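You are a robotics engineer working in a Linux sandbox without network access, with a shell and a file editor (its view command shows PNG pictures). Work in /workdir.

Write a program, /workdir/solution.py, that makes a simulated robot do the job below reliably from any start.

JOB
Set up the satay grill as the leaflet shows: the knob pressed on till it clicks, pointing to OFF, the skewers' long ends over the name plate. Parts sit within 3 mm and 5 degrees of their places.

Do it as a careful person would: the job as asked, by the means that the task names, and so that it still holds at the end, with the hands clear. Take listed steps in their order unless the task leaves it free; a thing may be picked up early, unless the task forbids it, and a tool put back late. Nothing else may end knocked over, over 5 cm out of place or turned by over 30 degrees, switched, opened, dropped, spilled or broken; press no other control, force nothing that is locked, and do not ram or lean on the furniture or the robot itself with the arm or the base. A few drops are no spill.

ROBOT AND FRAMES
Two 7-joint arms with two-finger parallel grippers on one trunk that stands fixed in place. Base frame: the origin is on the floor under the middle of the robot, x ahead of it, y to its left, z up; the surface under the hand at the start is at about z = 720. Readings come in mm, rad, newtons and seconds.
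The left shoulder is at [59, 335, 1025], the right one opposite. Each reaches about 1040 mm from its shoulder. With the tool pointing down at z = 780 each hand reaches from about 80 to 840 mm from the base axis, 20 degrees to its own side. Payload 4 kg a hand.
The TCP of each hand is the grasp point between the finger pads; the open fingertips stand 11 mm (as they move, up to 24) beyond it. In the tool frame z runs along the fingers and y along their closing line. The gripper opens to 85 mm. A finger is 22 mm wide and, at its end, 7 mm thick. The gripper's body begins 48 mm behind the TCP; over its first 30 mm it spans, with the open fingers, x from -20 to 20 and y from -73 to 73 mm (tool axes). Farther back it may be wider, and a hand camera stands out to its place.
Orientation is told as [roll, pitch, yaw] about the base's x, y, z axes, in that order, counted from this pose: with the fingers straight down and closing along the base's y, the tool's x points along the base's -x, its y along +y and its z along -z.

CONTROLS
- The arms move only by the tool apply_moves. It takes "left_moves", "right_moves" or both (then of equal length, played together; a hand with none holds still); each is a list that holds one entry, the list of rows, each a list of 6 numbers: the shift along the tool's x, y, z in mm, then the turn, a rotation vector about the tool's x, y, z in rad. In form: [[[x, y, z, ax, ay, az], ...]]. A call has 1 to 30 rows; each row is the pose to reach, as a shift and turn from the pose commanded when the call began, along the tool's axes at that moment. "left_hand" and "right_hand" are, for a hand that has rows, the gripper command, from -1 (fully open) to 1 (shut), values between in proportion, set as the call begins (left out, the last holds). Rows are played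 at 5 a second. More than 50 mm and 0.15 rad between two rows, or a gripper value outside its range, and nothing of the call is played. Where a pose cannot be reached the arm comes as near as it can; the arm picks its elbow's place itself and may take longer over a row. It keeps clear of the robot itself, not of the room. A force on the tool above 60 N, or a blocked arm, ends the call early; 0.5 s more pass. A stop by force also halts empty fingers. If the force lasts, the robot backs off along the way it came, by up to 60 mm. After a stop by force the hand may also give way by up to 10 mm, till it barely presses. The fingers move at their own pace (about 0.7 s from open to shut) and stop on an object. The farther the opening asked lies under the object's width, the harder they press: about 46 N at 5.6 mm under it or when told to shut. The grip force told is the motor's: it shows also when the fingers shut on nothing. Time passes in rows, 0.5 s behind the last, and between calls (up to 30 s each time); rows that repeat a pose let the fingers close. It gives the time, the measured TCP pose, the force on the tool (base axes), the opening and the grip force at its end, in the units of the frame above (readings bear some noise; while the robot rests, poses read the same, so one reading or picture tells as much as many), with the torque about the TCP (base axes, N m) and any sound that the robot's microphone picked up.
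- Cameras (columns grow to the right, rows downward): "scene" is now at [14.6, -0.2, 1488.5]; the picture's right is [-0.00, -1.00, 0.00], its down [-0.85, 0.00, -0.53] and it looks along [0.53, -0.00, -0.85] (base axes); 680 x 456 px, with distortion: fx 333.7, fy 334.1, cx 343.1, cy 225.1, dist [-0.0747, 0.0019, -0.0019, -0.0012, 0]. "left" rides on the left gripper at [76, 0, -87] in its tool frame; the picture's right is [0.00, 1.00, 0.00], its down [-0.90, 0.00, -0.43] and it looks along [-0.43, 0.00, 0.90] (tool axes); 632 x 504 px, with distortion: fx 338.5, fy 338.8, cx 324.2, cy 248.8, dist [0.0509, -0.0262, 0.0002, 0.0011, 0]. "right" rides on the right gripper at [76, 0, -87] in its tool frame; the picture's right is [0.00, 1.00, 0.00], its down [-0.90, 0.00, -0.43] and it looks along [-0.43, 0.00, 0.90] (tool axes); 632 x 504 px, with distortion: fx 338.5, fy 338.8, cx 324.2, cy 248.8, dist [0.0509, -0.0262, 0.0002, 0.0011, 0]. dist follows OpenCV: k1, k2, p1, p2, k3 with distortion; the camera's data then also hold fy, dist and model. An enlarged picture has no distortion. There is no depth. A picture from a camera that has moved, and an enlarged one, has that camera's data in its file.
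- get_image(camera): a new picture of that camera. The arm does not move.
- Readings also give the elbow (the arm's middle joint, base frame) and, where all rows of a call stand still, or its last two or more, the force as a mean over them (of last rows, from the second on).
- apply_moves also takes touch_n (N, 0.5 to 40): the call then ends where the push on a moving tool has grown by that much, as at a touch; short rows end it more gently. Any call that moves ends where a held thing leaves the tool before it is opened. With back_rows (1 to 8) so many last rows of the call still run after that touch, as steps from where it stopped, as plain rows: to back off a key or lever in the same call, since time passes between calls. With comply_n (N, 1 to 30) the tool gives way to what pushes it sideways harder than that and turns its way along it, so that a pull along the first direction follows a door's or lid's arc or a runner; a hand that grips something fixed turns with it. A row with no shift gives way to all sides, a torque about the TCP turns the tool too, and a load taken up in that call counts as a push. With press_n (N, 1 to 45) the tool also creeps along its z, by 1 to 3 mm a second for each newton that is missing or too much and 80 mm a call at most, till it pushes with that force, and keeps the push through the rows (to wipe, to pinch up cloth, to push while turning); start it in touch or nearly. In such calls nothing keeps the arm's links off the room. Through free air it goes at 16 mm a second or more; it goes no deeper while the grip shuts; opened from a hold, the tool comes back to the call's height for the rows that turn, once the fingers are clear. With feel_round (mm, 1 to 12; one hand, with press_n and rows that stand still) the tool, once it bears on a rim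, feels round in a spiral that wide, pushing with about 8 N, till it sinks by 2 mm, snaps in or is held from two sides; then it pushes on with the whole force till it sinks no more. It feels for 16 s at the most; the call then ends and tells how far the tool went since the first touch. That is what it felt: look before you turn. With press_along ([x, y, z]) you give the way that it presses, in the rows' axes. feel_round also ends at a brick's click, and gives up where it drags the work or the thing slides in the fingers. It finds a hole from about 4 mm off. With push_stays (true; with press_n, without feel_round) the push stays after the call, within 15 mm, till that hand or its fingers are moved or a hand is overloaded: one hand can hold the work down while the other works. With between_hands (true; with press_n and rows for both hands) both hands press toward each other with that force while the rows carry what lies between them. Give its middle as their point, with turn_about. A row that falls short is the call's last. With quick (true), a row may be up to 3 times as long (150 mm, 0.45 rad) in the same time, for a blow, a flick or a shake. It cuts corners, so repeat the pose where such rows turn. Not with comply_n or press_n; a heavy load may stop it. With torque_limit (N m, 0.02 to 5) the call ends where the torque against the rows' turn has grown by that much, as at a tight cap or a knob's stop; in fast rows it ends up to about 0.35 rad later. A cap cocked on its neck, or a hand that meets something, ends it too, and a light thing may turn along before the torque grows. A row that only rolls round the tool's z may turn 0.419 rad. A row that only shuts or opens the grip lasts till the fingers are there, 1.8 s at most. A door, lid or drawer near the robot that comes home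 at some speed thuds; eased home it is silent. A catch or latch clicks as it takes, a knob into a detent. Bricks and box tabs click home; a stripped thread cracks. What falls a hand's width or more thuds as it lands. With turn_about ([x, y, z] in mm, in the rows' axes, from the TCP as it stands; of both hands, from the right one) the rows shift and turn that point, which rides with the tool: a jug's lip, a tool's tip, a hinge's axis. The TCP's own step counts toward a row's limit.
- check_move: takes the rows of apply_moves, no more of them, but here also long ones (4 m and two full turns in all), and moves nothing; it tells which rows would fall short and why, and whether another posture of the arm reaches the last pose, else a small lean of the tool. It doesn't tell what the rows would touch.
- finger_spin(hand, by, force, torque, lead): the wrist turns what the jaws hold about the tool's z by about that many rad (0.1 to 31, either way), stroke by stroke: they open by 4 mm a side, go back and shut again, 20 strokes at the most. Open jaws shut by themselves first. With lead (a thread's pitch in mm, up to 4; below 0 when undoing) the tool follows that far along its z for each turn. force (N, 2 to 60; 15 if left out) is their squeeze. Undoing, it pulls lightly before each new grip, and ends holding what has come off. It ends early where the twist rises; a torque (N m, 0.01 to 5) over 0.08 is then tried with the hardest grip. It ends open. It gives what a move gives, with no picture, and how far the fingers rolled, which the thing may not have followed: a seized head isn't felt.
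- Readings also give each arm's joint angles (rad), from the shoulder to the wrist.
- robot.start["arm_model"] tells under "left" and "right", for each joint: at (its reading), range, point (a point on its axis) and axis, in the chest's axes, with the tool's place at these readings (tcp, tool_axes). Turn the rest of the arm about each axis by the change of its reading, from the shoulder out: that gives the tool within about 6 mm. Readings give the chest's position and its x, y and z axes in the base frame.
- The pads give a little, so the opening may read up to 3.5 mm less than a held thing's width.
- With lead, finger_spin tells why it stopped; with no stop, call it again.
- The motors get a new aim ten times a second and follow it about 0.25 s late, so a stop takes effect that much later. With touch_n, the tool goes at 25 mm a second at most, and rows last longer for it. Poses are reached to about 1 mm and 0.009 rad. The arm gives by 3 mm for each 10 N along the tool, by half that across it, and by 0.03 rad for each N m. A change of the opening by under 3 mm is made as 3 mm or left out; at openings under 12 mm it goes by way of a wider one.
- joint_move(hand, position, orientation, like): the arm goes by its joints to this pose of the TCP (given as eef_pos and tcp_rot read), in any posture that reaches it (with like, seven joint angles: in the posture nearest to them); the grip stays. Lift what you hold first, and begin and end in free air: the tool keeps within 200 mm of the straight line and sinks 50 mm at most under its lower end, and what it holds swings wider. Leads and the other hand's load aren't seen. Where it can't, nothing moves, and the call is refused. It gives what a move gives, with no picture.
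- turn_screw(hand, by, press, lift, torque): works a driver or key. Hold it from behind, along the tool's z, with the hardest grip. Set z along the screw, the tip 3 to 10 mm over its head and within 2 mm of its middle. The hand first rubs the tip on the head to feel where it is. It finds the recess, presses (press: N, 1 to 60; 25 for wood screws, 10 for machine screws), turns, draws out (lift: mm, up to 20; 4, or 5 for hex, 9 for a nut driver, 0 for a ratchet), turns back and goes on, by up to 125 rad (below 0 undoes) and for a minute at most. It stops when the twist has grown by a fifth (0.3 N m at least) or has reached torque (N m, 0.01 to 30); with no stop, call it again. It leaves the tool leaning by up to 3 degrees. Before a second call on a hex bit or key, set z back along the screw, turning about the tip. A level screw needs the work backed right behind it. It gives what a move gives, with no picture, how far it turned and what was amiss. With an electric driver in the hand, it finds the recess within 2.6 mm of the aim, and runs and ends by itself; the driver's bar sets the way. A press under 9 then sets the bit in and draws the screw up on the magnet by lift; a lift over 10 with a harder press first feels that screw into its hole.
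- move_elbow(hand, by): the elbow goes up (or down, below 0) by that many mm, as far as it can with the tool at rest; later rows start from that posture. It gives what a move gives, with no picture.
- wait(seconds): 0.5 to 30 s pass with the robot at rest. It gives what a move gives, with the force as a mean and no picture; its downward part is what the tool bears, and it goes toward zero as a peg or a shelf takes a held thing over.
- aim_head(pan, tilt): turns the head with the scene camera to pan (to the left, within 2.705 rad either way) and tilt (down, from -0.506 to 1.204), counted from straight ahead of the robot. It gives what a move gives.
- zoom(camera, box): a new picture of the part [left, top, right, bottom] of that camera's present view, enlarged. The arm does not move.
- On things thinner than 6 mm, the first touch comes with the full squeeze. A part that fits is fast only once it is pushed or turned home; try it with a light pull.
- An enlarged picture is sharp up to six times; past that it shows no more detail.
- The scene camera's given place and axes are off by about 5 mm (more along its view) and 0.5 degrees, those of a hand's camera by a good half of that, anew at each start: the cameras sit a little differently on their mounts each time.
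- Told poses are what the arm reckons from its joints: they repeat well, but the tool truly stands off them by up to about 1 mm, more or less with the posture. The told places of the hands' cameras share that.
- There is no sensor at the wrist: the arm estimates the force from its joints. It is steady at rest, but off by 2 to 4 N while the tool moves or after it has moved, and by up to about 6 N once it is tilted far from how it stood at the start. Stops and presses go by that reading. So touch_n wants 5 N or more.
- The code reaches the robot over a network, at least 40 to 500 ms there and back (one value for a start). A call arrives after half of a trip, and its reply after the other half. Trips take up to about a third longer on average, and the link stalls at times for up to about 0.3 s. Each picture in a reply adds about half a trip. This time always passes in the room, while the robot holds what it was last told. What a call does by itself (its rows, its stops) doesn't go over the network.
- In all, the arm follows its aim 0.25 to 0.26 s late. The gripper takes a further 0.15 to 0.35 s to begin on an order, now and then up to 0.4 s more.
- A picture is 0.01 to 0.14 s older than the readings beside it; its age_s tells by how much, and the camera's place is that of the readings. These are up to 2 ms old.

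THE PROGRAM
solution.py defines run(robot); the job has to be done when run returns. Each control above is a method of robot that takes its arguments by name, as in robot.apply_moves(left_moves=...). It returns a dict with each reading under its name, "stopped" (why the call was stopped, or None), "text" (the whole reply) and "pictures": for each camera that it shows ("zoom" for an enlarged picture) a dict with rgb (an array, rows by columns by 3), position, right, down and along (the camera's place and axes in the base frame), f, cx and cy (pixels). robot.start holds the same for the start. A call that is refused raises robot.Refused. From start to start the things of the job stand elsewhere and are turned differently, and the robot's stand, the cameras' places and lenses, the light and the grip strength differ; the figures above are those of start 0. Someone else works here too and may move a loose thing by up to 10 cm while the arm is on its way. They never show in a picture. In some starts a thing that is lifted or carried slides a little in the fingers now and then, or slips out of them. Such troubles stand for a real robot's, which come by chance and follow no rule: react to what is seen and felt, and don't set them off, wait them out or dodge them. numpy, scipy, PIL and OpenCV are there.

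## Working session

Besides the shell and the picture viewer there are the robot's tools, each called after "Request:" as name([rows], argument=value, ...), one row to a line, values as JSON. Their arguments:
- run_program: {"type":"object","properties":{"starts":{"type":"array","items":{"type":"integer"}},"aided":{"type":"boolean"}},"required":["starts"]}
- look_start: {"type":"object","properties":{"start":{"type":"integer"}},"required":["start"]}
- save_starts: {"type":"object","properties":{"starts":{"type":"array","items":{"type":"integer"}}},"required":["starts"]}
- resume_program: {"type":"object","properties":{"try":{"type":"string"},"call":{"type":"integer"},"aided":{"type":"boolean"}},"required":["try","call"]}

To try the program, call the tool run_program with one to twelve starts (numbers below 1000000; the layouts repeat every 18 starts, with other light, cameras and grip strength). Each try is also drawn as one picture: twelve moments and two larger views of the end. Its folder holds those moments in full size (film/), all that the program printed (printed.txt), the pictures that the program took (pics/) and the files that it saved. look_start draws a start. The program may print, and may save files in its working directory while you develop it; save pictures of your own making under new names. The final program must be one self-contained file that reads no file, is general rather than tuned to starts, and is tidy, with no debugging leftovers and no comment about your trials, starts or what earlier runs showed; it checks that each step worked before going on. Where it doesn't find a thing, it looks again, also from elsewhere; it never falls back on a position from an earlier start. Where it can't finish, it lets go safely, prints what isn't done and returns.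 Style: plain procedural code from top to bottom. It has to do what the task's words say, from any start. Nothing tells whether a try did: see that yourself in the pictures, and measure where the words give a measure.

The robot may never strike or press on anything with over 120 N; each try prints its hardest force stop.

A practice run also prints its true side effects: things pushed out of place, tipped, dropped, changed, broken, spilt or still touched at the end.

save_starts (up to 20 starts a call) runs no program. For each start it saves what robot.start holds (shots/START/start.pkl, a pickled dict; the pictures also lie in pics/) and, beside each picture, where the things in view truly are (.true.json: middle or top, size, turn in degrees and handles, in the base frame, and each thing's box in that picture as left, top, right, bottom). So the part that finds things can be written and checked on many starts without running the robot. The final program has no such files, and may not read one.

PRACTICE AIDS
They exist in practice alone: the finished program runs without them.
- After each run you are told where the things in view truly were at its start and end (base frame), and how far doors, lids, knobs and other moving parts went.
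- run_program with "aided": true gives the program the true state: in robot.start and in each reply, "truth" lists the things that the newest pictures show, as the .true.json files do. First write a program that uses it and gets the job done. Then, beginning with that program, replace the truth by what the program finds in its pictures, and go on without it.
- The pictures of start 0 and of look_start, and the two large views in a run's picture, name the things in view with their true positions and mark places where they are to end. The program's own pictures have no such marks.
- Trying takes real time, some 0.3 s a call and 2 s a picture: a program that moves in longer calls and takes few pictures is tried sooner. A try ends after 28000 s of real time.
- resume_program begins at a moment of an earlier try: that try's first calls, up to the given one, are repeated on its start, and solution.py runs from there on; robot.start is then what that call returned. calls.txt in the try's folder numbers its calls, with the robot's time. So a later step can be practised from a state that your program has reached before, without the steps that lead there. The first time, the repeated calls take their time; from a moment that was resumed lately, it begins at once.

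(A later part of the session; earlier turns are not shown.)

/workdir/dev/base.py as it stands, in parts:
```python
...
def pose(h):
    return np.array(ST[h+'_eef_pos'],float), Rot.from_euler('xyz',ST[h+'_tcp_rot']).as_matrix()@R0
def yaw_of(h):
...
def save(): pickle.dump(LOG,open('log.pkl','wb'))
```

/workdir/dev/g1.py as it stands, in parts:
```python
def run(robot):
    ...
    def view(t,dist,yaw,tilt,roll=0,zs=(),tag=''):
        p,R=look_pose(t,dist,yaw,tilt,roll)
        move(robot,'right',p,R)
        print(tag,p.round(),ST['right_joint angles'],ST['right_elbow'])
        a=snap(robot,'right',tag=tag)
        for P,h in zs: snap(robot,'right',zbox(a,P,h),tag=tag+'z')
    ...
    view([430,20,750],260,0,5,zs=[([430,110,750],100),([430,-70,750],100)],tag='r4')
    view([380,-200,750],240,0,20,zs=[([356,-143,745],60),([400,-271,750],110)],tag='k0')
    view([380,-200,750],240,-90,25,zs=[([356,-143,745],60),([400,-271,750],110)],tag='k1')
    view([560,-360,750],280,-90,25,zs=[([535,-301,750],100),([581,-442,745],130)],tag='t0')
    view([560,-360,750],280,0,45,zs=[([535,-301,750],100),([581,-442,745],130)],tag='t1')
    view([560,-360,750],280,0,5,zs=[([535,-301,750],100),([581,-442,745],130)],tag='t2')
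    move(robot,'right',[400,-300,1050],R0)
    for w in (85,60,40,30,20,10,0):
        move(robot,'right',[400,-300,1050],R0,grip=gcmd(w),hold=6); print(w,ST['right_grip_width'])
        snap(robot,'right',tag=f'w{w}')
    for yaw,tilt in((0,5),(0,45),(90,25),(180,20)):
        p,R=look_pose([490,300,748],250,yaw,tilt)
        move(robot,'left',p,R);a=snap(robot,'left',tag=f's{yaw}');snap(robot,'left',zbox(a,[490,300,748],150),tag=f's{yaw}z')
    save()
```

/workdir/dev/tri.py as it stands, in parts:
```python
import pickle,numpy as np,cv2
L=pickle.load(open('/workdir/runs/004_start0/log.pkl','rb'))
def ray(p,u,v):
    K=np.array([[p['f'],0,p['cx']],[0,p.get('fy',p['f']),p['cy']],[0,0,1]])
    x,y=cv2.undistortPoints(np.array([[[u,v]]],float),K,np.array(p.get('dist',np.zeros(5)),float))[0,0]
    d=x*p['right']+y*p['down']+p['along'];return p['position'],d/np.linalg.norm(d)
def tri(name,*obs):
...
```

View /workdir/pics/m.png

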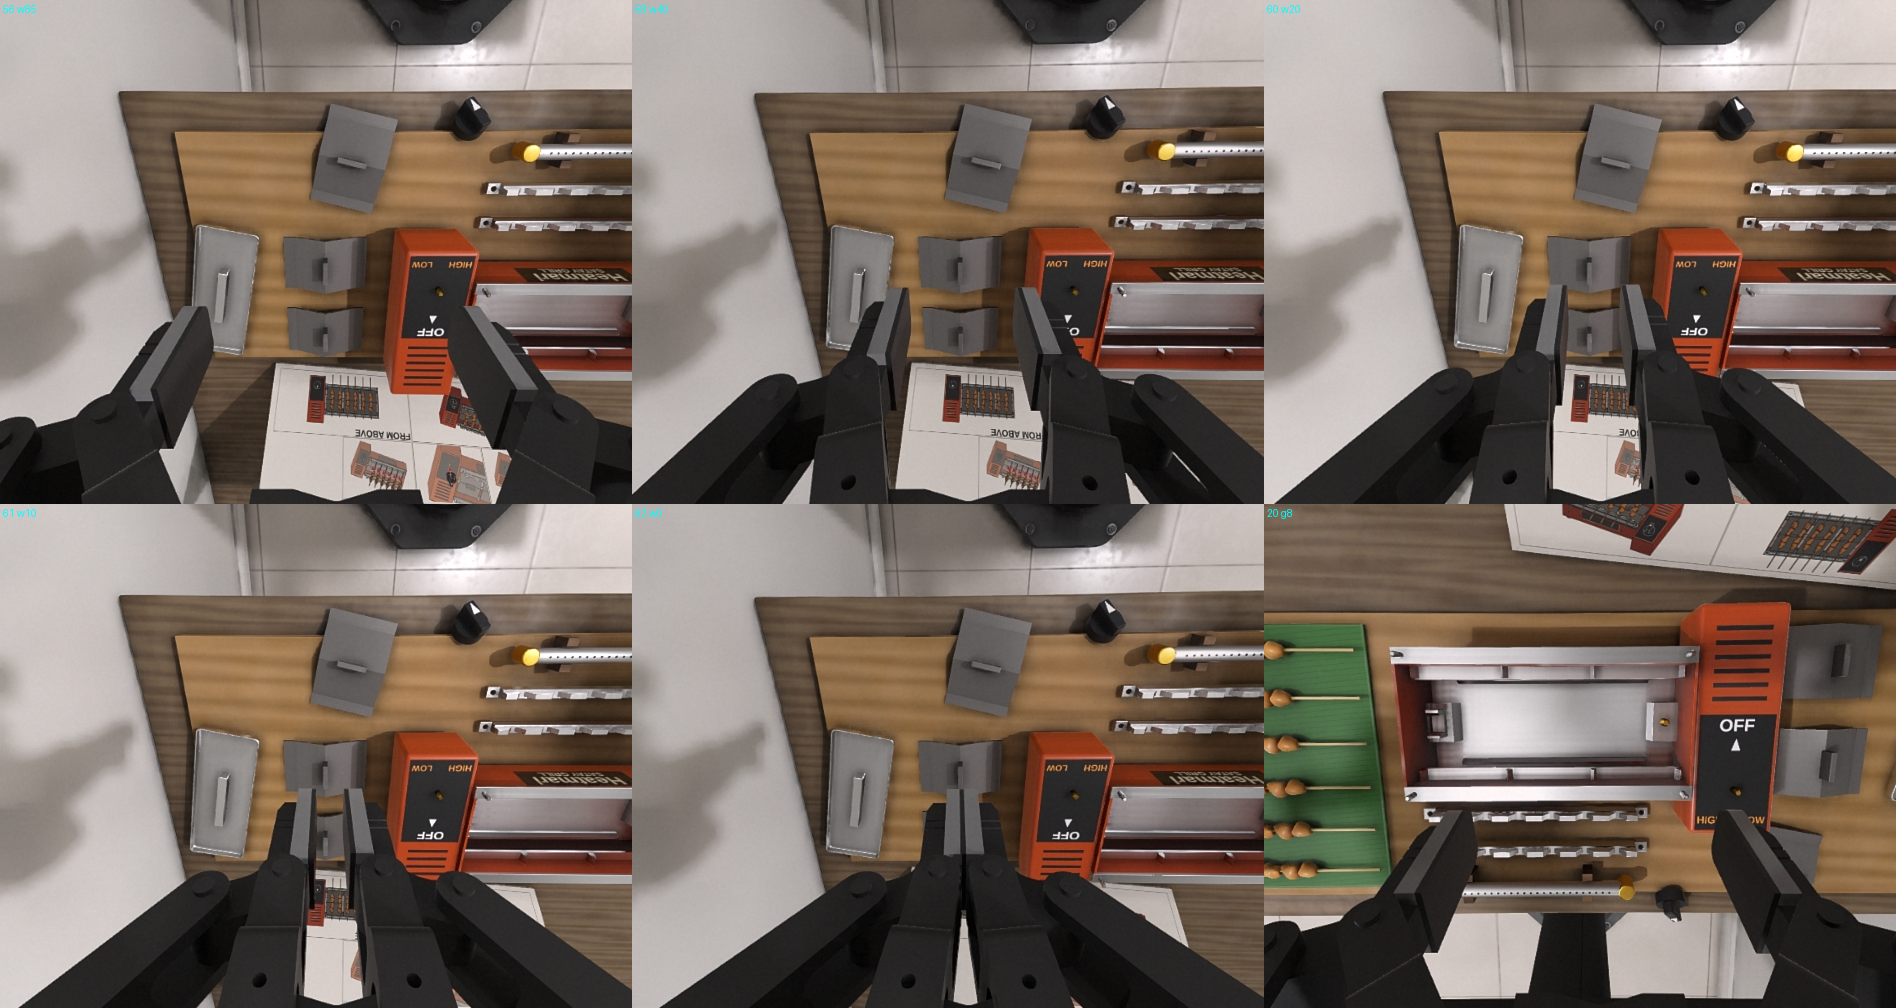

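```bash
cd /workdir; cat > dev/p0_head.py <<'E'
import numpy as np
import cv2
from scipy.spatial.transform import Rotation


# ---------------------------------------------------------------- geometry

def turn(axis, degrees):
    axis = np.eye(3)['xyz'.index(axis)] if isinstance(axis, str) else unit(axis)
    return Rotation.from_rotvec(axis * np.radians(degrees)).as_matrix()


def unit(v):
    v = np.asarray(v, float)
    return v / np.maximum(np.linalg.norm(v, axis=-1, keepdims=True), 1e-12)


def frame(place=(0, 0, 0), axes=None):
    pose = np.eye(4)
    pose[:3, 3] = place
    if axes is not None:
        pose[:3, :3] = axes
    return pose


def inverse(pose):
    return frame(-pose[:3, :3].T @ pose[:3, 3], pose[:3, :3].T)


def carry(pose, points):
    return np.asarray(points, float) @ pose[:3, :3].T + pose[:3, 3]


def shifted(pose, by):
    return frame(pose[:3, 3] + by, pose[:3, :3])


def nudged(pose, step):
    """The pose shifted by step[:3] and turned about its own origin by the rotation vector step[3:]."""
    return frame(pose[:3, 3] + step[:3], Rotation.from_rotvec(step[3:]).as_matrix() @ pose[:3, :3])


def difference(pose, origin):
    """The step that nudges origin into pose."""
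    spin = Rotation.from_matrix(pose[:3, :3] @ origin[:3, :3].T).as_rotvec()
    return np.r_[pose[:3, 3] - origin[:3, 3], spin]


def heading(pose):
    return np.degrees(np.arctan2(pose[1, 0], pose[0, 0]))


def angle_between(a, b):
    return np.degrees(np.arccos(np.clip(unit(a) @ unit(b), -1, 1)))
E
cat > dev/p1_solid.py <<'E'


# ---------------------------------------------------------------- building shapes from convex solids

def loft(rings, paint, hides=True, traced=True):
    """A convex solid through rings of equally many corners: its face planes and its edges with their two faces."""
    rings = np.asarray(rings, float)
    levels, n = rings.shape[:2]
    middle = rings.mean((0, 1))

    def plane(corners):
        centre = corners.mean(0)
        normal = unit(np.cross(corners - centre, np.roll(corners, -1, 0) - centre).sum(0))
        normal = normal if normal @ (centre - middle) > 0 else -normal
        return np.r_[normal, -normal @ centre]

    bands = [[plane(rings[0])] * n]
    for k in range(levels - 1):
        bands.append([plane(rings[[k, k, k + 1, k + 1], [i - 1, i, i, i - 1]]) for i in range(n)])
    bands.append([plane(rings[-1])] * n)
    edges = []
    for k in range(levels):
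        for i in range(n):
            edges.append([rings[k, i - 1], rings[k, i], bands[k][i][:3], bands[k + 1][i][:3]])
            if k:
                edges.append([rings[k - 1, i], rings[k, i], bands[k][i][:3], bands[k][(i + 1) % n][:3]])
    planes = [bands[0][0], bands[-1][0]] + [p for band in bands[1:-1] for p in band]
    return dict(planes=np.array(planes), edges=np.array(edges), corners=rings.reshape(-1, 3),
                paint=paint, hides=hides, traced=traced)


def ring(outline, axis, at):
    return np.insert(np.asarray(outline, float), 'xyz'.index(axis), at, axis=1)


def prism(outline, axis, start, end, paint, **more):
    return loft([ring(outline, axis, start), ring(outline, axis, end)], paint, **more)


def rectangle(xs, ys, radius=0):
    """An outline, with rounded corners if a radius is given."""
    (x0, x1), (y0, y1) = sorted(xs), sorted(ys)
    centres = [(x1 - radius, y1 - radius), (x0 + radius, y1 - radius), (x0 + radius, y0 + radius), (x1 - radius, y0 + radius)]
    angles = np.radians([0, 30, 60, 90] if radius else [0])
    return np.array([(x + radius * np.cos(a + k * np.pi / 2), y + radius * np.sin(a + k * np.pi / 2))
                     for k, (x, y) in enumerate(centres) for a in angles])


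def circle(x, y, radius, n=20):
    angles = np.arange(n) * 2 * np.pi / n
    return np.c_[x + radius * np.cos(angles), y + radius * np.sin(angles)]


def block(xs, ys, zs, paint, **more):
    return prism(rectangle(xs, ys), 'z', *zs, paint, **more)


def rounded_block(xs, ys, zs, radius, paint, **more):
    """A block whose upright and top edges are rounded."""
    rings = [ring(rectangle(xs, ys, radius), 'z', zs[0])]
    for a in np.radians([0, 30, 60, 85]):
        inset = radius * (1 - np.cos(a))
        outline = rectangle((xs[0] + inset, xs[1] - inset), (ys[0] + inset, ys[1] - inset), radius - inset)
        rings.append(ring(outline, 'z', zs[1] - radius * (1 - np.sin(a))))
    return loft(rings, paint, **more)


def turned_solid(axis, centre, profile, paint, n=20, **more):
    """A solid of revolution; the profile lists (place along the axis, radius)."""
    return loft([ring(circle(*centre, radius, n), axis, at) for at, radius in profile], paint, **more)


def mark(outline, z, paint):
    """A flat printed figure or a hole's mouth, facing up."""
    corners = ring(outline, 'z', z)
    edges = [[a, b, (0, 0, 1), (0, 0, 1)] for a, b in zip(np.roll(corners, 1, 0), corners)]
    return dict(planes=None, edges=np.array(edges, float), corners=corners, paint=paint, hides=False, traced=True)


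def shape(solids, spacing, pattern=None):
    """Solids joined into one shape, with points spaced along the edges that can show in a picture."""
    edges = np.concatenate([s['edges'] for s in solids if s['traced']])
    owner = np.concatenate([[i] * len(s['edges']) for i, s in enumerate(solids) if s['traced']])
    along = edges[:, 1] - edges[:, 0]
    if pattern is None:
        length = np.linalg.norm(along, axis=1)
        counts = np.where(length > 0.3, np.ceil(length / spacing), 0).astype(int)
        index = np.repeat(np.arange(len(edges)), counts)
        part = np.concatenate([(np.arange(c) + 0.5) / max(c, 1) for c in counts])
        points = edges[index, 0] + part[:, None] * along[index]
        a, b = edges[index, 2], edges[index, 3]
        keep = np.ones(len(index), bool)
        for i, solid in enumerate(solids):
            if solid['hides']:
                buried = [(np.c_[points + 0.1 * out, part * 0 + 1] @ solid['planes'].T).max(1) < 0.03
                          for out in (a - b, b - a, 2 * a - b, 2 * b - a)]
                seam = (buried[0] & ~buried[2]) | (buried[1] & ~buried[3])
                flush = (np.abs(np.c_[points, part * 0 + 1] @ solid['planes'].T) < 0.02) & \
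                        (np.maximum(a @ solid['planes'][:, :3].T, b @ solid['planes'][:, :3].T) > 0.98)
                touching = (np.c_[points, part * 0 + 1] @ solid['planes'].T).max(1)
                keep &= (owner[index] == i) | ~((touching < -0.05) | ((touching < 0.02) & flush.any(1)))
        pattern = index[keep], part[keep], (length / np.maximum(counts, 1) / spacing)[index[keep]]
    index, part, weight = pattern
    a, b = edges[index, 2], edges[index, 3]
    printed = np.array([s['planes'] is None for s in solids])[owner[index]]
    hiding = [s['planes'] for s in solids if s['hides']]
    corners = np.concatenate([s['corners'] for s in solids])
    return dict(points=edges[index, 0] + part[:, None] * along[index], along=unit(along[index]), faces=(a, b),
                weight=weight, sharp=printed | ((a * b).sum(1) < 0.8), owner=owner[index], pattern=pattern,
                planes=np.concatenate(hiding), starts=np.cumsum([0] + [len(p) for p in hiding[:-1]]),
                corners=corners, radius=np.linalg.norm(corners, axis=1).max(), solids=solids)
E
cat > dev/p3_edge.py <<'E'


# ---------------------------------------------------------------- pictures and edges

def make_view(picture, mount=None):
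    """A picture with its camera; mount is the camera's true pose as seen from its told pose."""
    told = frame(picture['position'], np.column_stack([picture['right'], picture['down'], picture['along']]))
    told[:3, :3] = Rotation.from_matrix(told[:3, :3]).as_matrix()
    rgb = np.asarray(picture['rgb'], np.float32)
    log = np.log(cv2.GaussianBlur(rgb, (0, 0), 0.6) + 24)
    red, green, blue = cv2.split(log)
    tones = cv2.merge([(red + green + blue) / 3, 1.2 * (red - blue), 1.2 * (red + blue) - 2.4 * green])
    tones[..., 1:] = cv2.GaussianBlur(tones[..., 1:], (0, 0), 0.6)
    return dict(told=told, pose=told if mount is None else told @ mount, rgb=rgb, tones=tones,
                focal=np.array([picture['f'], picture.get('fy', picture['f'])]),
                centre=np.array([picture['cx'], picture['cy']]),
                lens=np.array(picture.get('dist', np.zeros(5)), float), blockers=[])


def project(view, points):
    """Pixels and depths of points; what lies far outside the field of view gets a negative depth."""
    seen = carry(inverse(view['pose']), points)
    depth = np.maximum(seen[..., 2], 1)
    x, y = seen[..., 0] / depth, seen[..., 1] / depth
    k1, k2, p1, p2, k3 = view['lens']
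    r2 = np.minimum(x * x + y * y, 2.5)
    gain = 1 + r2 * (k1 + r2 * (k2 + r2 * k3))
    bent = np.stack([x * gain + 2 * p1 * x * y + p2 * (r2 + 2 * x * x), y * gain + p1 * (r2 + 2 * y * y) + 2 * p2 * x * y], -1)
    return bent * view['focal'] + view['centre'], np.where((seen[..., 2] > 20) & (r2 < 2.5), depth, -1)


def in_picture(view, pixels, depth, margin=3):
    height, width = view['rgb'].shape[:2]
    return (depth > 0) & (pixels > margin).all(-1) & (pixels < (width - 1 - margin, height - 1 - margin)).all(-1)


def hidden_by(model, pose, eye, points, slack=0.4):
    """Which points the shape hides from the eye."""
    back = inverse(pose)
    eye, points = carry(back, eye), carry(back, points)
    rays = eye - points
    length = np.linalg.norm(rays, axis=1)
    rays /= length[:, None]
    hidden = np.zeros(len(points), bool)
    near = np.linalg.norm(np.cross(points, rays), axis=1) < model['radius']
    if near.any():
        normals = model['planes'][:, :3].astype(np.float32)
        gap = points[near].astype(np.float32) @ normals.T + model['planes'][:, 3].astype(np.float32) + 0.05
        rate = rays[near].astype(np.float32) @ normals.T
        rate[rate == 0] = 1e-9
        cut = -gap / rate
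        enter = np.maximum.reduceat(np.where(rate < 0, cut, -1e9), model['starts'], axis=1)
        leave = np.minimum.reduceat(np.where(rate > 0, cut, 1e9), model['starts'], axis=1)
        hidden[near] = (np.maximum(enter, slack) < np.minimum(leave, length[near, None])).any(1)
    return hidden


def outline_points(view, model, pose, others=()):
    """The shape's edge points that show in the view, and how much of the shape lies unseen."""
    eye = view['pose'][:3, 3]
    sight = unit(carry(inverse(pose), eye) - model['points'])
    a, b = [(sight * face).sum(1) for face in model['faces']]
    shows = (a * b < 0) | (model['sharp'] & (np.minimum(a, b) > 0))
    shows &= np.abs((sight * model['along']).sum(1)) < 0.97
    index = np.flatnonzero(shows)
    points = carry(pose, model['points'][index])
    index = index[in_picture(view, *project(view, points))]
    for blocker, where in [(model, pose), *view['blockers'], *others]:
        if len(index):
            index = index[~hidden_by(blocker, where, eye, carry(pose, model['points'][index]))]
    return index


def pixel_frames(view, model, pose, index):
    """For edge points: place, pixel, and the edge's direction and normal in the picture."""
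    points = carry(pose, model['points'][index])
    pixels = project(view, points)[0]
    along = unit(project(view, points + 0.1 * model['along'][index] @ pose[:3, :3].T)[0] - pixels)
    return points, pixels, along, along[:, ::-1] * (1, -1)


def sample(image, pixels):
    pixels = pixels.astype(np.float32)
    flat = pixels.reshape(len(pixels), -1, 2)
    values = cv2.remap(image, flat[..., 0], flat[..., 1], cv2.INTER_LINEAR, borderMode=cv2.BORDER_REPLICATE)
    return values.reshape(pixels.shape[:-1] + image.shape[2:])


def edge_profile(view, pixels, along, normal, reach):
    """The strength of the picture's edges that run along a model edge, at half-pixel steps across it."""
    offsets = np.arange(-2 * int(np.ceil(reach)) - 3, 2 * int(np.ceil(reach)) + 4) / 2
    line = pixels[:, None] + offsets[:, None] * normal[:, None]
    strips = [sample(view['tones'], line + k * along[:, None]) for k in (-1.5, 0, 1.5)]
    mean = sum(strips) / 3
    across = np.linalg.norm(mean[:, 4:] - mean[:, :-4], axis=-1) / 2
    lengthwise = np.linalg.norm(strips[2] - strips[0], axis=-1)[:, 2:-2] / 3
    return offsets[2:-2], np.maximum(across - 1.2 * lengthwise, 0), across


def nearest_edges(view, pixels, along, normal, reach):
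    """For each point the offset of the likeliest edge within reach, and the trust in it."""
    offsets, clean, strength = edge_profile(view, pixels, along, normal, reach)
    middle = strength[:, 1:-1]
    peaks = (middle >= strength[:, :-2]) & (middle > strength[:, 2:])
    trust = clean[:, 1:-1] ** 2 / (clean[:, 1:-1] ** 2 + 0.025 ** 2)
    merit = peaks * trust * (0.15 + middle) ** 0.5 * np.exp(-(offsets[1:-1] / reach) ** 2)
    rows, best = np.arange(len(pixels)), merit.argmax(1)
    before, top, after = strength[rows, best], strength[rows, best + 1], strength[rows, best + 2]
    fine = np.clip(0.25 * (before - after) / np.minimum(before - 2 * top + after, -1e-6), -0.3, 0.3)
    return offsets[best + 1] + fine, trust[rows, best] * (merit[rows, best] > 0)


def edge_slopes(view, points, normal):
    """How many pixels a point moves across its edge for each mm along the base axes."""
    pixels = project(view, points)[0]
    return np.stack([((project(view, points + 0.05 * e)[0] - pixels) * normal).sum(1) / 0.05 for e in np.eye(3)], 1)
E
cat > dev/models_p.py <<'E'
PAR=dict(
 # grill
 fl_in=55,fl_out=69,fl_y0=-135,fl_y1=128,fl_z=85,fl_t=2,pin_x=62,pin_y0=-128,pin_y1=121,pin_r=2.5,pin_top=98,
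 con_x=105,con_y0=-216,con_y1=-138,con_z=75,con_r=4,pan_x0=-99,pan_x1=13,pan_y0=-212,pan_y1=-144,
 sh_x=-59,sh_y=-178,sh_r=3,sh_top=88,tri_a=-20.5,tri_b=-9,tri_w=4.3,slot_x0=24,slot_dx=13.5,slot_w=5,slot_y0=-202,slot_y1=-152,
 wall_in=60,wall_out=63,wall_y0=-133,wall_y1=125,wall_y1o=128,wall_z=85,floor_z=12,body_z=8,led_x=45.5,led_z=56,led_y0=-127,led_y1=123,
 jet_y=-117,jet_r=3,jet_top=49,blk_x=20,blk_z=36,blk_y0=-106,blk_y1=102,sad_x=14,sad_z=55,sad_y0=108,sad_y1=120,gd_x=40,gd_z=20,gd_y0=-85,gd_y1=85,
 div_y0=-42,div_y1=38,
 # rail
 r_len=131,r_hole=124.5,r_hr=3.3,r_ew=6.5,r_eh=8,r_bar=118,r_bw=5,r_bh=16,r_th=26,r_tw=2.5,r_p=38,r_n0=2.3,r_n1=10,
 # burner
 b_r=8,b_end=-124,b_cap=114.5,b_cr=9.5,b_c0=-11,b_c1=11,b_z=0,b_h0=93.5,b_dh=7.5,b_hr=1.3,
 # tent
 t_l=38,t_w=54,t_b=42,t_t=2,t_h=17,t_fl=16,t_fw=3,t_fh=32,
 # liner
 l_l=99,l_w=39,l_h=9,l_r=6,l_l0=98,l_w0=38,l_fl=40,l_fw=5,l_fh=19,l_t=1.5,
 # knob
 k_r=17.5,k_h=14,k_fl=17,k_fw=6,k_fh=28,k_fr=1.5,k_a=16,k_b=3,k_w=3.5,k_az=28.2,
 # skewer
 s_r=1.5,s_a=95.5,s_b=-95.5,s_tip=-86,s_m0=24,s_m1=-62,
 # finger
 f_w=11,f_t=7,f_tip=24,f_len=37.5,f_c=4.9,f_in=0,f_r=3,
)
def grill_solids(p):
    S=[]
    S.append(rounded_block((-p.con_x,p.con_x),(p.con_y0,p.con_y1),(0,p.con_z),p.con_r,'red'))
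    S.append(mark(rectangle((p.pan_x0,p.pan_x1),(p.pan_y0,p.pan_y1)),p.con_z+.1,'black'))
    S.append(mark([(p.tri_a,p.sh_y-p.tri_w),(p.tri_b,p.sh_y),(p.tri_a,p.sh_y+p.tri_w)],p.con_z+.1,'white'))
    for k in range(5):
        x=p.slot_x0+k*p.slot_dx
        S.append(mark(rectangle((x,x+p.slot_w),(p.slot_y0,p.slot_y1)),p.con_z+.1,'black'))
    S.append(turned_solid('z',(p.sh_x,p.sh_y),[(p.con_z,p.sh_r),(p.sh_top-2,p.sh_r),(p.sh_top,p.sh_r-1)],'brass',12))
    S.append(turned_solid('z',(0,p.jet_y),[(p.blk_z,p.jet_r),(p.jet_top-2,p.jet_r),(p.jet_top,p.jet_r-1)],'brass',12))
    S.append(block((-p.blk_x,p.blk_x),(p.wall_y0,p.blk_y0),(p.floor_z,p.blk_z),'steel'))
    S.append(block((-p.blk_x,p.blk_x),(p.blk_y1,p.wall_y1),(p.floor_z,p.blk_z),'steel'))
    S.append(block((-p.wall_in,p.wall_in),(p.wall_y1,p.wall_y1o),(p.body_z,p.wall_z),'red'))
    S.append(block((-p.wall_in,p.wall_in),(p.wall_y0-3,p.wall_y0),(p.body_z,p.wall_z),'red'))
    for s in(-1,1):
        S.append(block((s*p.fl_in,s*p.fl_out),(p.fl_y0,p.fl_y1),(p.fl_z-p.fl_t,p.fl_z),'steel'))
        S.append(block((s*p.wall_in,s*p.wall_out),(p.wall_y0-3,p.wall_y1o),(p.body_z,p.fl_z-p.fl_t),'red'))
        S.append(block((s*p.led_x,s*p.wall_in),(p.led_y0,p.led_y1),(p.led_z-2,p.led_z),'steel'))
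        S.append(block((s*p.gd_x,s*(p.gd_x+4)),(p.gd_y0,p.gd_y1),(p.floor_z,p.gd_z),'steel'))
        S.append(block((s*(p.sad_x-2),s*p.sad_x),(p.sad_y0,p.sad_y1),(p.blk_z,p.sad_z),'steel'))
        for y in(p.pin_y0,p.pin_y1):
            S.append(turned_solid('z',(s*p.pin_x,y),[(p.fl_z,p.pin_r),(p.pin_top-2,p.pin_r),(p.pin_top,p.pin_r-1)],'steel',12))
    return S
def rail_solids(p):
    S=[block((-p.r_bar,p.r_bar),(-p.r_bw,p.r_bw),(0,p.r_bh),'steel')]
    for s in(-1,1):
        S.append(block((s*p.r_bar,s*p.r_len),(-p.r_ew,p.r_ew),(0,p.r_eh),'steel'))
        S.append(mark(circle(s*p.r_hole,0,p.r_hr,14),p.r_eh+.05,'black'))
        a=2.5*p.r_p
        S.append(prism([(s*(a+p.r_n0),p.r_bh),(s*p.r_bar,p.r_bh),(s*p.r_bar,p.r_th),(s*(a+p.r_n1),p.r_th)],'y',-p.r_tw,p.r_tw,'steel'))
    for k in range(-2,3):
        c=k*p.r_p;h=p.r_p/2
        S.append(prism([(c-h+p.r_n0,p.r_bh),(c+h-p.r_n0,p.r_bh),(c+h-p.r_n1,p.r_th),(c-h+p.r_n1,p.r_th)],'y',-p.r_tw,p.r_tw,'steel'))
    return S
def burner_solids(p):
    S=[turned_solid('x',(0,p.b_z),[(p.b_end,p.b_r),(p.b_cap,p.b_r)],'steel',24),
       turned_solid('z',(p.b_cap,0),[(p.b_c0,p.b_cr),(p.b_c1-1.5,p.b_cr),(p.b_c1-.45,p.b_cr-.45),(p.b_c1,p.b_cr-1.5)],'brass',24)]
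    for k in range(27): S.append(mark(circle(p.b_h0-k*p.b_dh,0,p.b_hr,6),p.b_z+p.b_r+.1,'black'))
    return S
def tent_solids(p):
    S=[rounded_block((-p.t_fl,p.t_fl),(-p.t_fw,p.t_fw),(p.t_h-1.5,p.t_fh),1,'grey')]
    for s in(-1,1):
        S.append(block((-p.t_l,p.t_l),(s*p.t_b,s*p.t_w),(0,p.t_t),'grey'))
        S.append(prism([(0,p.t_h-p.t_t),(s*p.t_b,0),(s*p.t_b,p.t_t),(0,p.t_h)],'x',-p.t_l,p.t_l,'grey'))
    return S
def liner_solids(p):
    return [loft([ring(rectangle((-p.l_l0,p.l_l0),(-p.l_w0,p.l_w0),p.l_r),'z',0),ring(rectangle((-p.l_l,p.l_l),(-p.l_w,p.l_w),p.l_r),'z',p.l_h)],'steel',hides=False),
      rounded_block((-p.l_fl,p.l_fl),(-p.l_fw,p.l_fw),(p.l_t,p.l_fh),1,'steel')]
def knob_solids(p):
    return [turned_solid('z',(0,0),[(0,p.k_r),(p.k_h,p.k_r)],'black',32),rounded_block((-p.k_fl,p.k_fl),(-p.k_fw,p.k_fw),(p.k_h-1,p.k_fh),p.k_fr,'black'),
      mark([(p.k_b,-p.k_w),(p.k_a,0),(p.k_b,p.k_w)],p.k_az,'white')]
def skewer_solids(p):
    return [turned_solid('x',(0,0),[(p.s_b,.3),(p.s_tip,p.s_r),(p.s_a,p.s_r)],'wood',12),
       turned_solid('x',(0,0),[(p.s_m1,5),(p.s_m1+6,9),(p.s_m0-9,9),(p.s_m0,4)],'meat',12,traced=False)]
def finger_solids(p,w):
    tip=p.f_tip-57.15+np.sqrt(57.15**2-(w/2-p.f_c)**2)
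    o=rectangle((-p.f_w,p.f_w),(tip-p.f_len,tip),p.f_r)
    S=[]
    for s in(-1,1):
        S.append(prism(o,'y',s*(w/2+p.f_in),s*(w/2+p.f_t),'grey'))
        S.append(prism([(s*(w/2+p.f_t),tip-3),(s*(w/2+p.f_t+6),tip-5),(s*(w/2+26),tip-50),(s*(w/2+1),tip-50),(s*(w/2+1),tip-38)],'x',-9,9,'black',traced=False))
    return S
E
cat > dev/fitpar.py <<'E'
import sys,pickle,json,types,os
for f in('p0_head','p1_solid','p3_edge','models_p'): exec(open(f'/workdir/dev/{f}.py').read())
from PIL import Image
R0=np.diag([-1.,1,-1])
def toolpose(p):
    return frame(p['st'][p['cam']+'_eef_pos'],Rotation.from_euler('xyz',p['st'][p['cam']+'_tcp_rot']).as_matrix()@R0)
def draw(view,items,sc=1.5):
    im=cv2.resize(view['rgb'].astype(np.uint8),None,fx=sc,fy=sc,interpolation=cv2.INTER_CUBIC)
    for m,T in items:
        idx=outline_points(view,m,T,[o for o in items if o[1] is not T])
        if len(idx)==0: continue
        for u in project(view,carry(T,m['points'][idx]))[0]:
            u=(u+.5)*sc-.5
            cv2.circle(im,(int(u[0]*16),int(u[1]*16)),12,(0,255,0),-1,cv2.LINE_AA,4)
    return im
def sheet(ims,cols,out='/workdir/pics/m.png'):
    h=max(i.shape[0] for i in ims);w=max(i.shape[1] for i in ims)
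    W=np.zeros((h*((len(ims)+cols-1)//cols),w*cols,3),np.uint8)
    for k,i in enumerate(ims): W[h*(k//cols):h*(k//cols)+i.shape[0],w*(k%cols):w*(k%cols)+i.shape[1]]=i
    Image.fromarray(W).save(out)
L=pickle.load(open('/workdir/runs/004_start0/log.pkl','rb'))
BUILD=dict(grill=grill_solids,rail=rail_solids,burner=burner_solids,tent=tent_solids,liner=liner_solids,knob=knob_solids,skewer=skewer_solids)
def ns(d): return types.SimpleNamespace(**d)
if os.path.exists('/workdir/dev/state.pkl'):
    par,poses,mounts,jit=pickle.load(open('/workdir/dev/state.pkl','rb')); par={**PAR,**par}
else:
    par=dict(PAR)
    poses=[['grill',frame((585,0,735))],['rail',frame((476,20,735),turn('z',-90))],['rail',frame((433,20,735),turn('z',-90))],['burner',frame((389,30,756),turn('z',-90))],
     ['tent',frame((535,-301,735))],['tent',frame((645,-301,735))],['liner',frame((581,-442,735),turn('z',168))]]
    K=frame((356,-143,742),turn('y',-36)@turn('z',-155))@frame((0,0,-14)); poses.append(['knob',K])
    for k in range(6): poses.append(['skewer',frame((410+50*k,300,748),turn('z',-90))])
    mounts=dict(right=np.eye(4),left=np.eye(4)); jit={}
def key(p): return (p['cam'],)+tuple(p['st'][p['cam']+'_eef_pos'])
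def getview(i):
    p=L[i];v=make_view(p,mounts[p['cam']]);v['pose']=shifted(v['pose'],jit.get(key(p),np.zeros(3)))
    w=p['st'][p['cam']+'_grip_width']
    hand=shape(finger_solids(ns(par),w)+[block((-25,25),(s*(w/2-1),s*90),(-70,-16),'black') for s in(-1,1)]+[block((-12,12),(s*(w/2-1),s*(w/2+20)),(-20,par['f_tip']+2-57.15+np.sqrt(57.15**2-(w/2-4.9)**2)),'black') for s in(-1,1)]+[block((-25,25),(-60,60),(-80,-45),'black')],3)
    v['blockers']=[(hand,toolpose(p))]
    return v
def fit(ids,free,freepose,reach_mm,calib=True,usejit=False,only=None):
    global par
    M={k:shape(b(ns(par)),2) for k,b in BUILD.items()}
    D={}
    for n in free:
        q=dict(par);q[n]+=.02
        for k,b in BUILD.items():
            if only and k not in only: continue
            d=(shape(b(ns(q)),2,M[k]['pattern'])['points']-M[k]['points'])/.02
            if np.abs(d).max()>0: D[k,n]=d
    keys=sorted({key(L[i]) for i in ids})
    n0=len(free);n1=n0+6*len(poses);n2=n1+12;N=n2+3*len(keys)
    H=np.zeros((N,N));g=np.zeros(N);res={}
    for i in ids:
        v=getview(i);items=[(M[k],T) for k,T in poses]
        for j,(k,T) in enumerate(poses):
            if only and k not in only: continue
            idx=outline_points(v,M[k],T,[o for o in items if o[1] is not T])
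            if len(idx)<5: continue
            X,u,t,n=pixel_frames(v,M[k],T,idx);sl=edge_slopes(v,X,n);sc=np.median(np.linalg.norm(sl,axis=1))
            reach=max(1.2,reach_mm*sc)
            off,tr=nearest_edges(v,u,t,n,reach)
            w=tr*M[k]['weight'][idx]/(1+(off/(reach*.5))**2)**2/(1+(sc*.3)**2)
            J=np.zeros((len(idx),N))
            for a,nm in enumerate(free):
                if (k,nm) in D: J[:,a]=((D[k,nm][idx]@T[:3,:3].T)*sl).sum(1)
            J[:,n0+6*j:n0+6*j+6]=np.c_[sl,np.cross(X-T[:3,3],sl)]
            c=n1+(6 if L[i]['cam']=='left' else 0);Rc=v['told'][:3,:3]
            J[:,c:c+6]=-np.c_[sl@Rc,np.cross(X-v['pose'][:3,3],sl)@Rc]
            c=n2+3*keys.index(key(L[i]));J[:,c:c+3]=-sl
            H+=J.T@(J*w[:,None]);g+=J.T@(w*off);res.setdefault(k,[]).append(np.c_[off/sc,tr])
    pr=np.r_[np.ones(n0)*.5,np.concatenate([freepose(k,j) for j,(k,T) in enumerate(poses)]),np.tile([1,1,1,1e4,1e4,1e4] if calib else [1e12]*6,2),np.ones(3*len(keys))*(60 if usejit else 1e12)]
    if usejit:
        for a,k in enumerate(keys): g[n2+3*a:n2+3*a+3]-=60*jit.get(k,np.zeros(3))
    x=np.linalg.solve(H+np.diag(pr),g)
    for a,nm in enumerate(free): par[nm]+=x[a]
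    for j in range(len(poses)): poses[j][1]=nudged(poses[j][1],x[n0+6*j:n0+6*j+6])
    mounts['right']=nudged(mounts['right'],x[n1:n1+6]);mounts['left']=nudged(mounts['left'],x[n1+6:n2])
    for a,k in enumerate(keys): jit[k]=jit.get(k,np.zeros(3))+x[n2+3*a:n2+3*a+3]
    print(reach_mm,{k:round(float(np.median(np.abs(np.concatenate(r)[:,0]))),2) for k,r in res.items()},difference(mounts['right'],np.eye(4)).round(4))
def store(): pickle.dump((par,poses,mounts,jit),open('/workdir/dev/state.pkl','wb'))
def show(ids,cols=2,sc=1.5):
    M={k:shape(b(ns(par)),1.5) for k,b in BUILD.items()}
    sheet([draw(getview(i),[(M[k],T) for k,T in poses],sc) for i in ids],cols)
FIX=[1e12]*6
E
cat > dev/f1.py <<'E'
exec(open('/workdir/dev/fitpar.py').read())
ids=[i for i,p in enumerate(L) if p['cam']=='right' and not p['tag'].endswith('z') and i<57]
for r in(5,4,3,2,2,1.5,1.5):
    fit(ids,[],lambda k,j:FIX,r,only=['rail','burner','tent','liner'])
store()
show([0,11,20,14])
E
time python3 dev/f1.py
```

```text
5 {'rail': 1.35, 'burner': 1.42, 'tent': 1.56, 'liner': 1.2} [-5.410e-01 -7.907e-01  1.744e-01 -2.400e-03 -9.000e-04  2.000e-04]
4 {'rail': 0.94, 'burner': 1.06, 'tent': 0.98, 'liner': 0.87} [-1.1439e+00 -1.2344e+00  3.6270e-01 -3.8000e-03 -8.0000e-04  2.0000e-04]
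3 {'rail': 0.69, 'burner': 0.91, 'tent': 0.71, 'liner': 0.74} [-1.4341e+00 -1.3879e+00  4.5360e-01 -4.2000e-03 -8.0000e-04  1.0000e-04]
2 {'rail': 0.6, 'burner': 0.83, 'tent': 0.59, 'liner': 0.69} [-1.5086e+00 -1.3982e+00  4.4990e-01 -4.2000e-03 -9.0000e-04  1.0000e-04]
2 {'rail': 0.59, 'burner': 0.82, 'tent': 0.57, 'liner': 0.7} [-1.5318e+00 -1.4021e+00  4.4370e-01 -4.3000e-03 -1.0000e-03  0.0000e+00]
1.5 {'rail': 0.57, 'burner': 0.81, 'tent': 0.56, 'liner': 0.68} [-1.5242e+00 -1.3819e+00  4.1840e-01 -4.2000e-03 -1.2000e-03 -0.0000e+00]
1.5 {'rail': 0.57, 'burner': 0.81, 'tent': 0.55, 'liner': 0.67} [-1.5102e+00 -1.3662e+00  4.0050e-01 -4.2000e-03 -1.3000e-03 -0.0000e+00]
real	0m14.925s
user	0m26.516s
sys	0m0.503s
```

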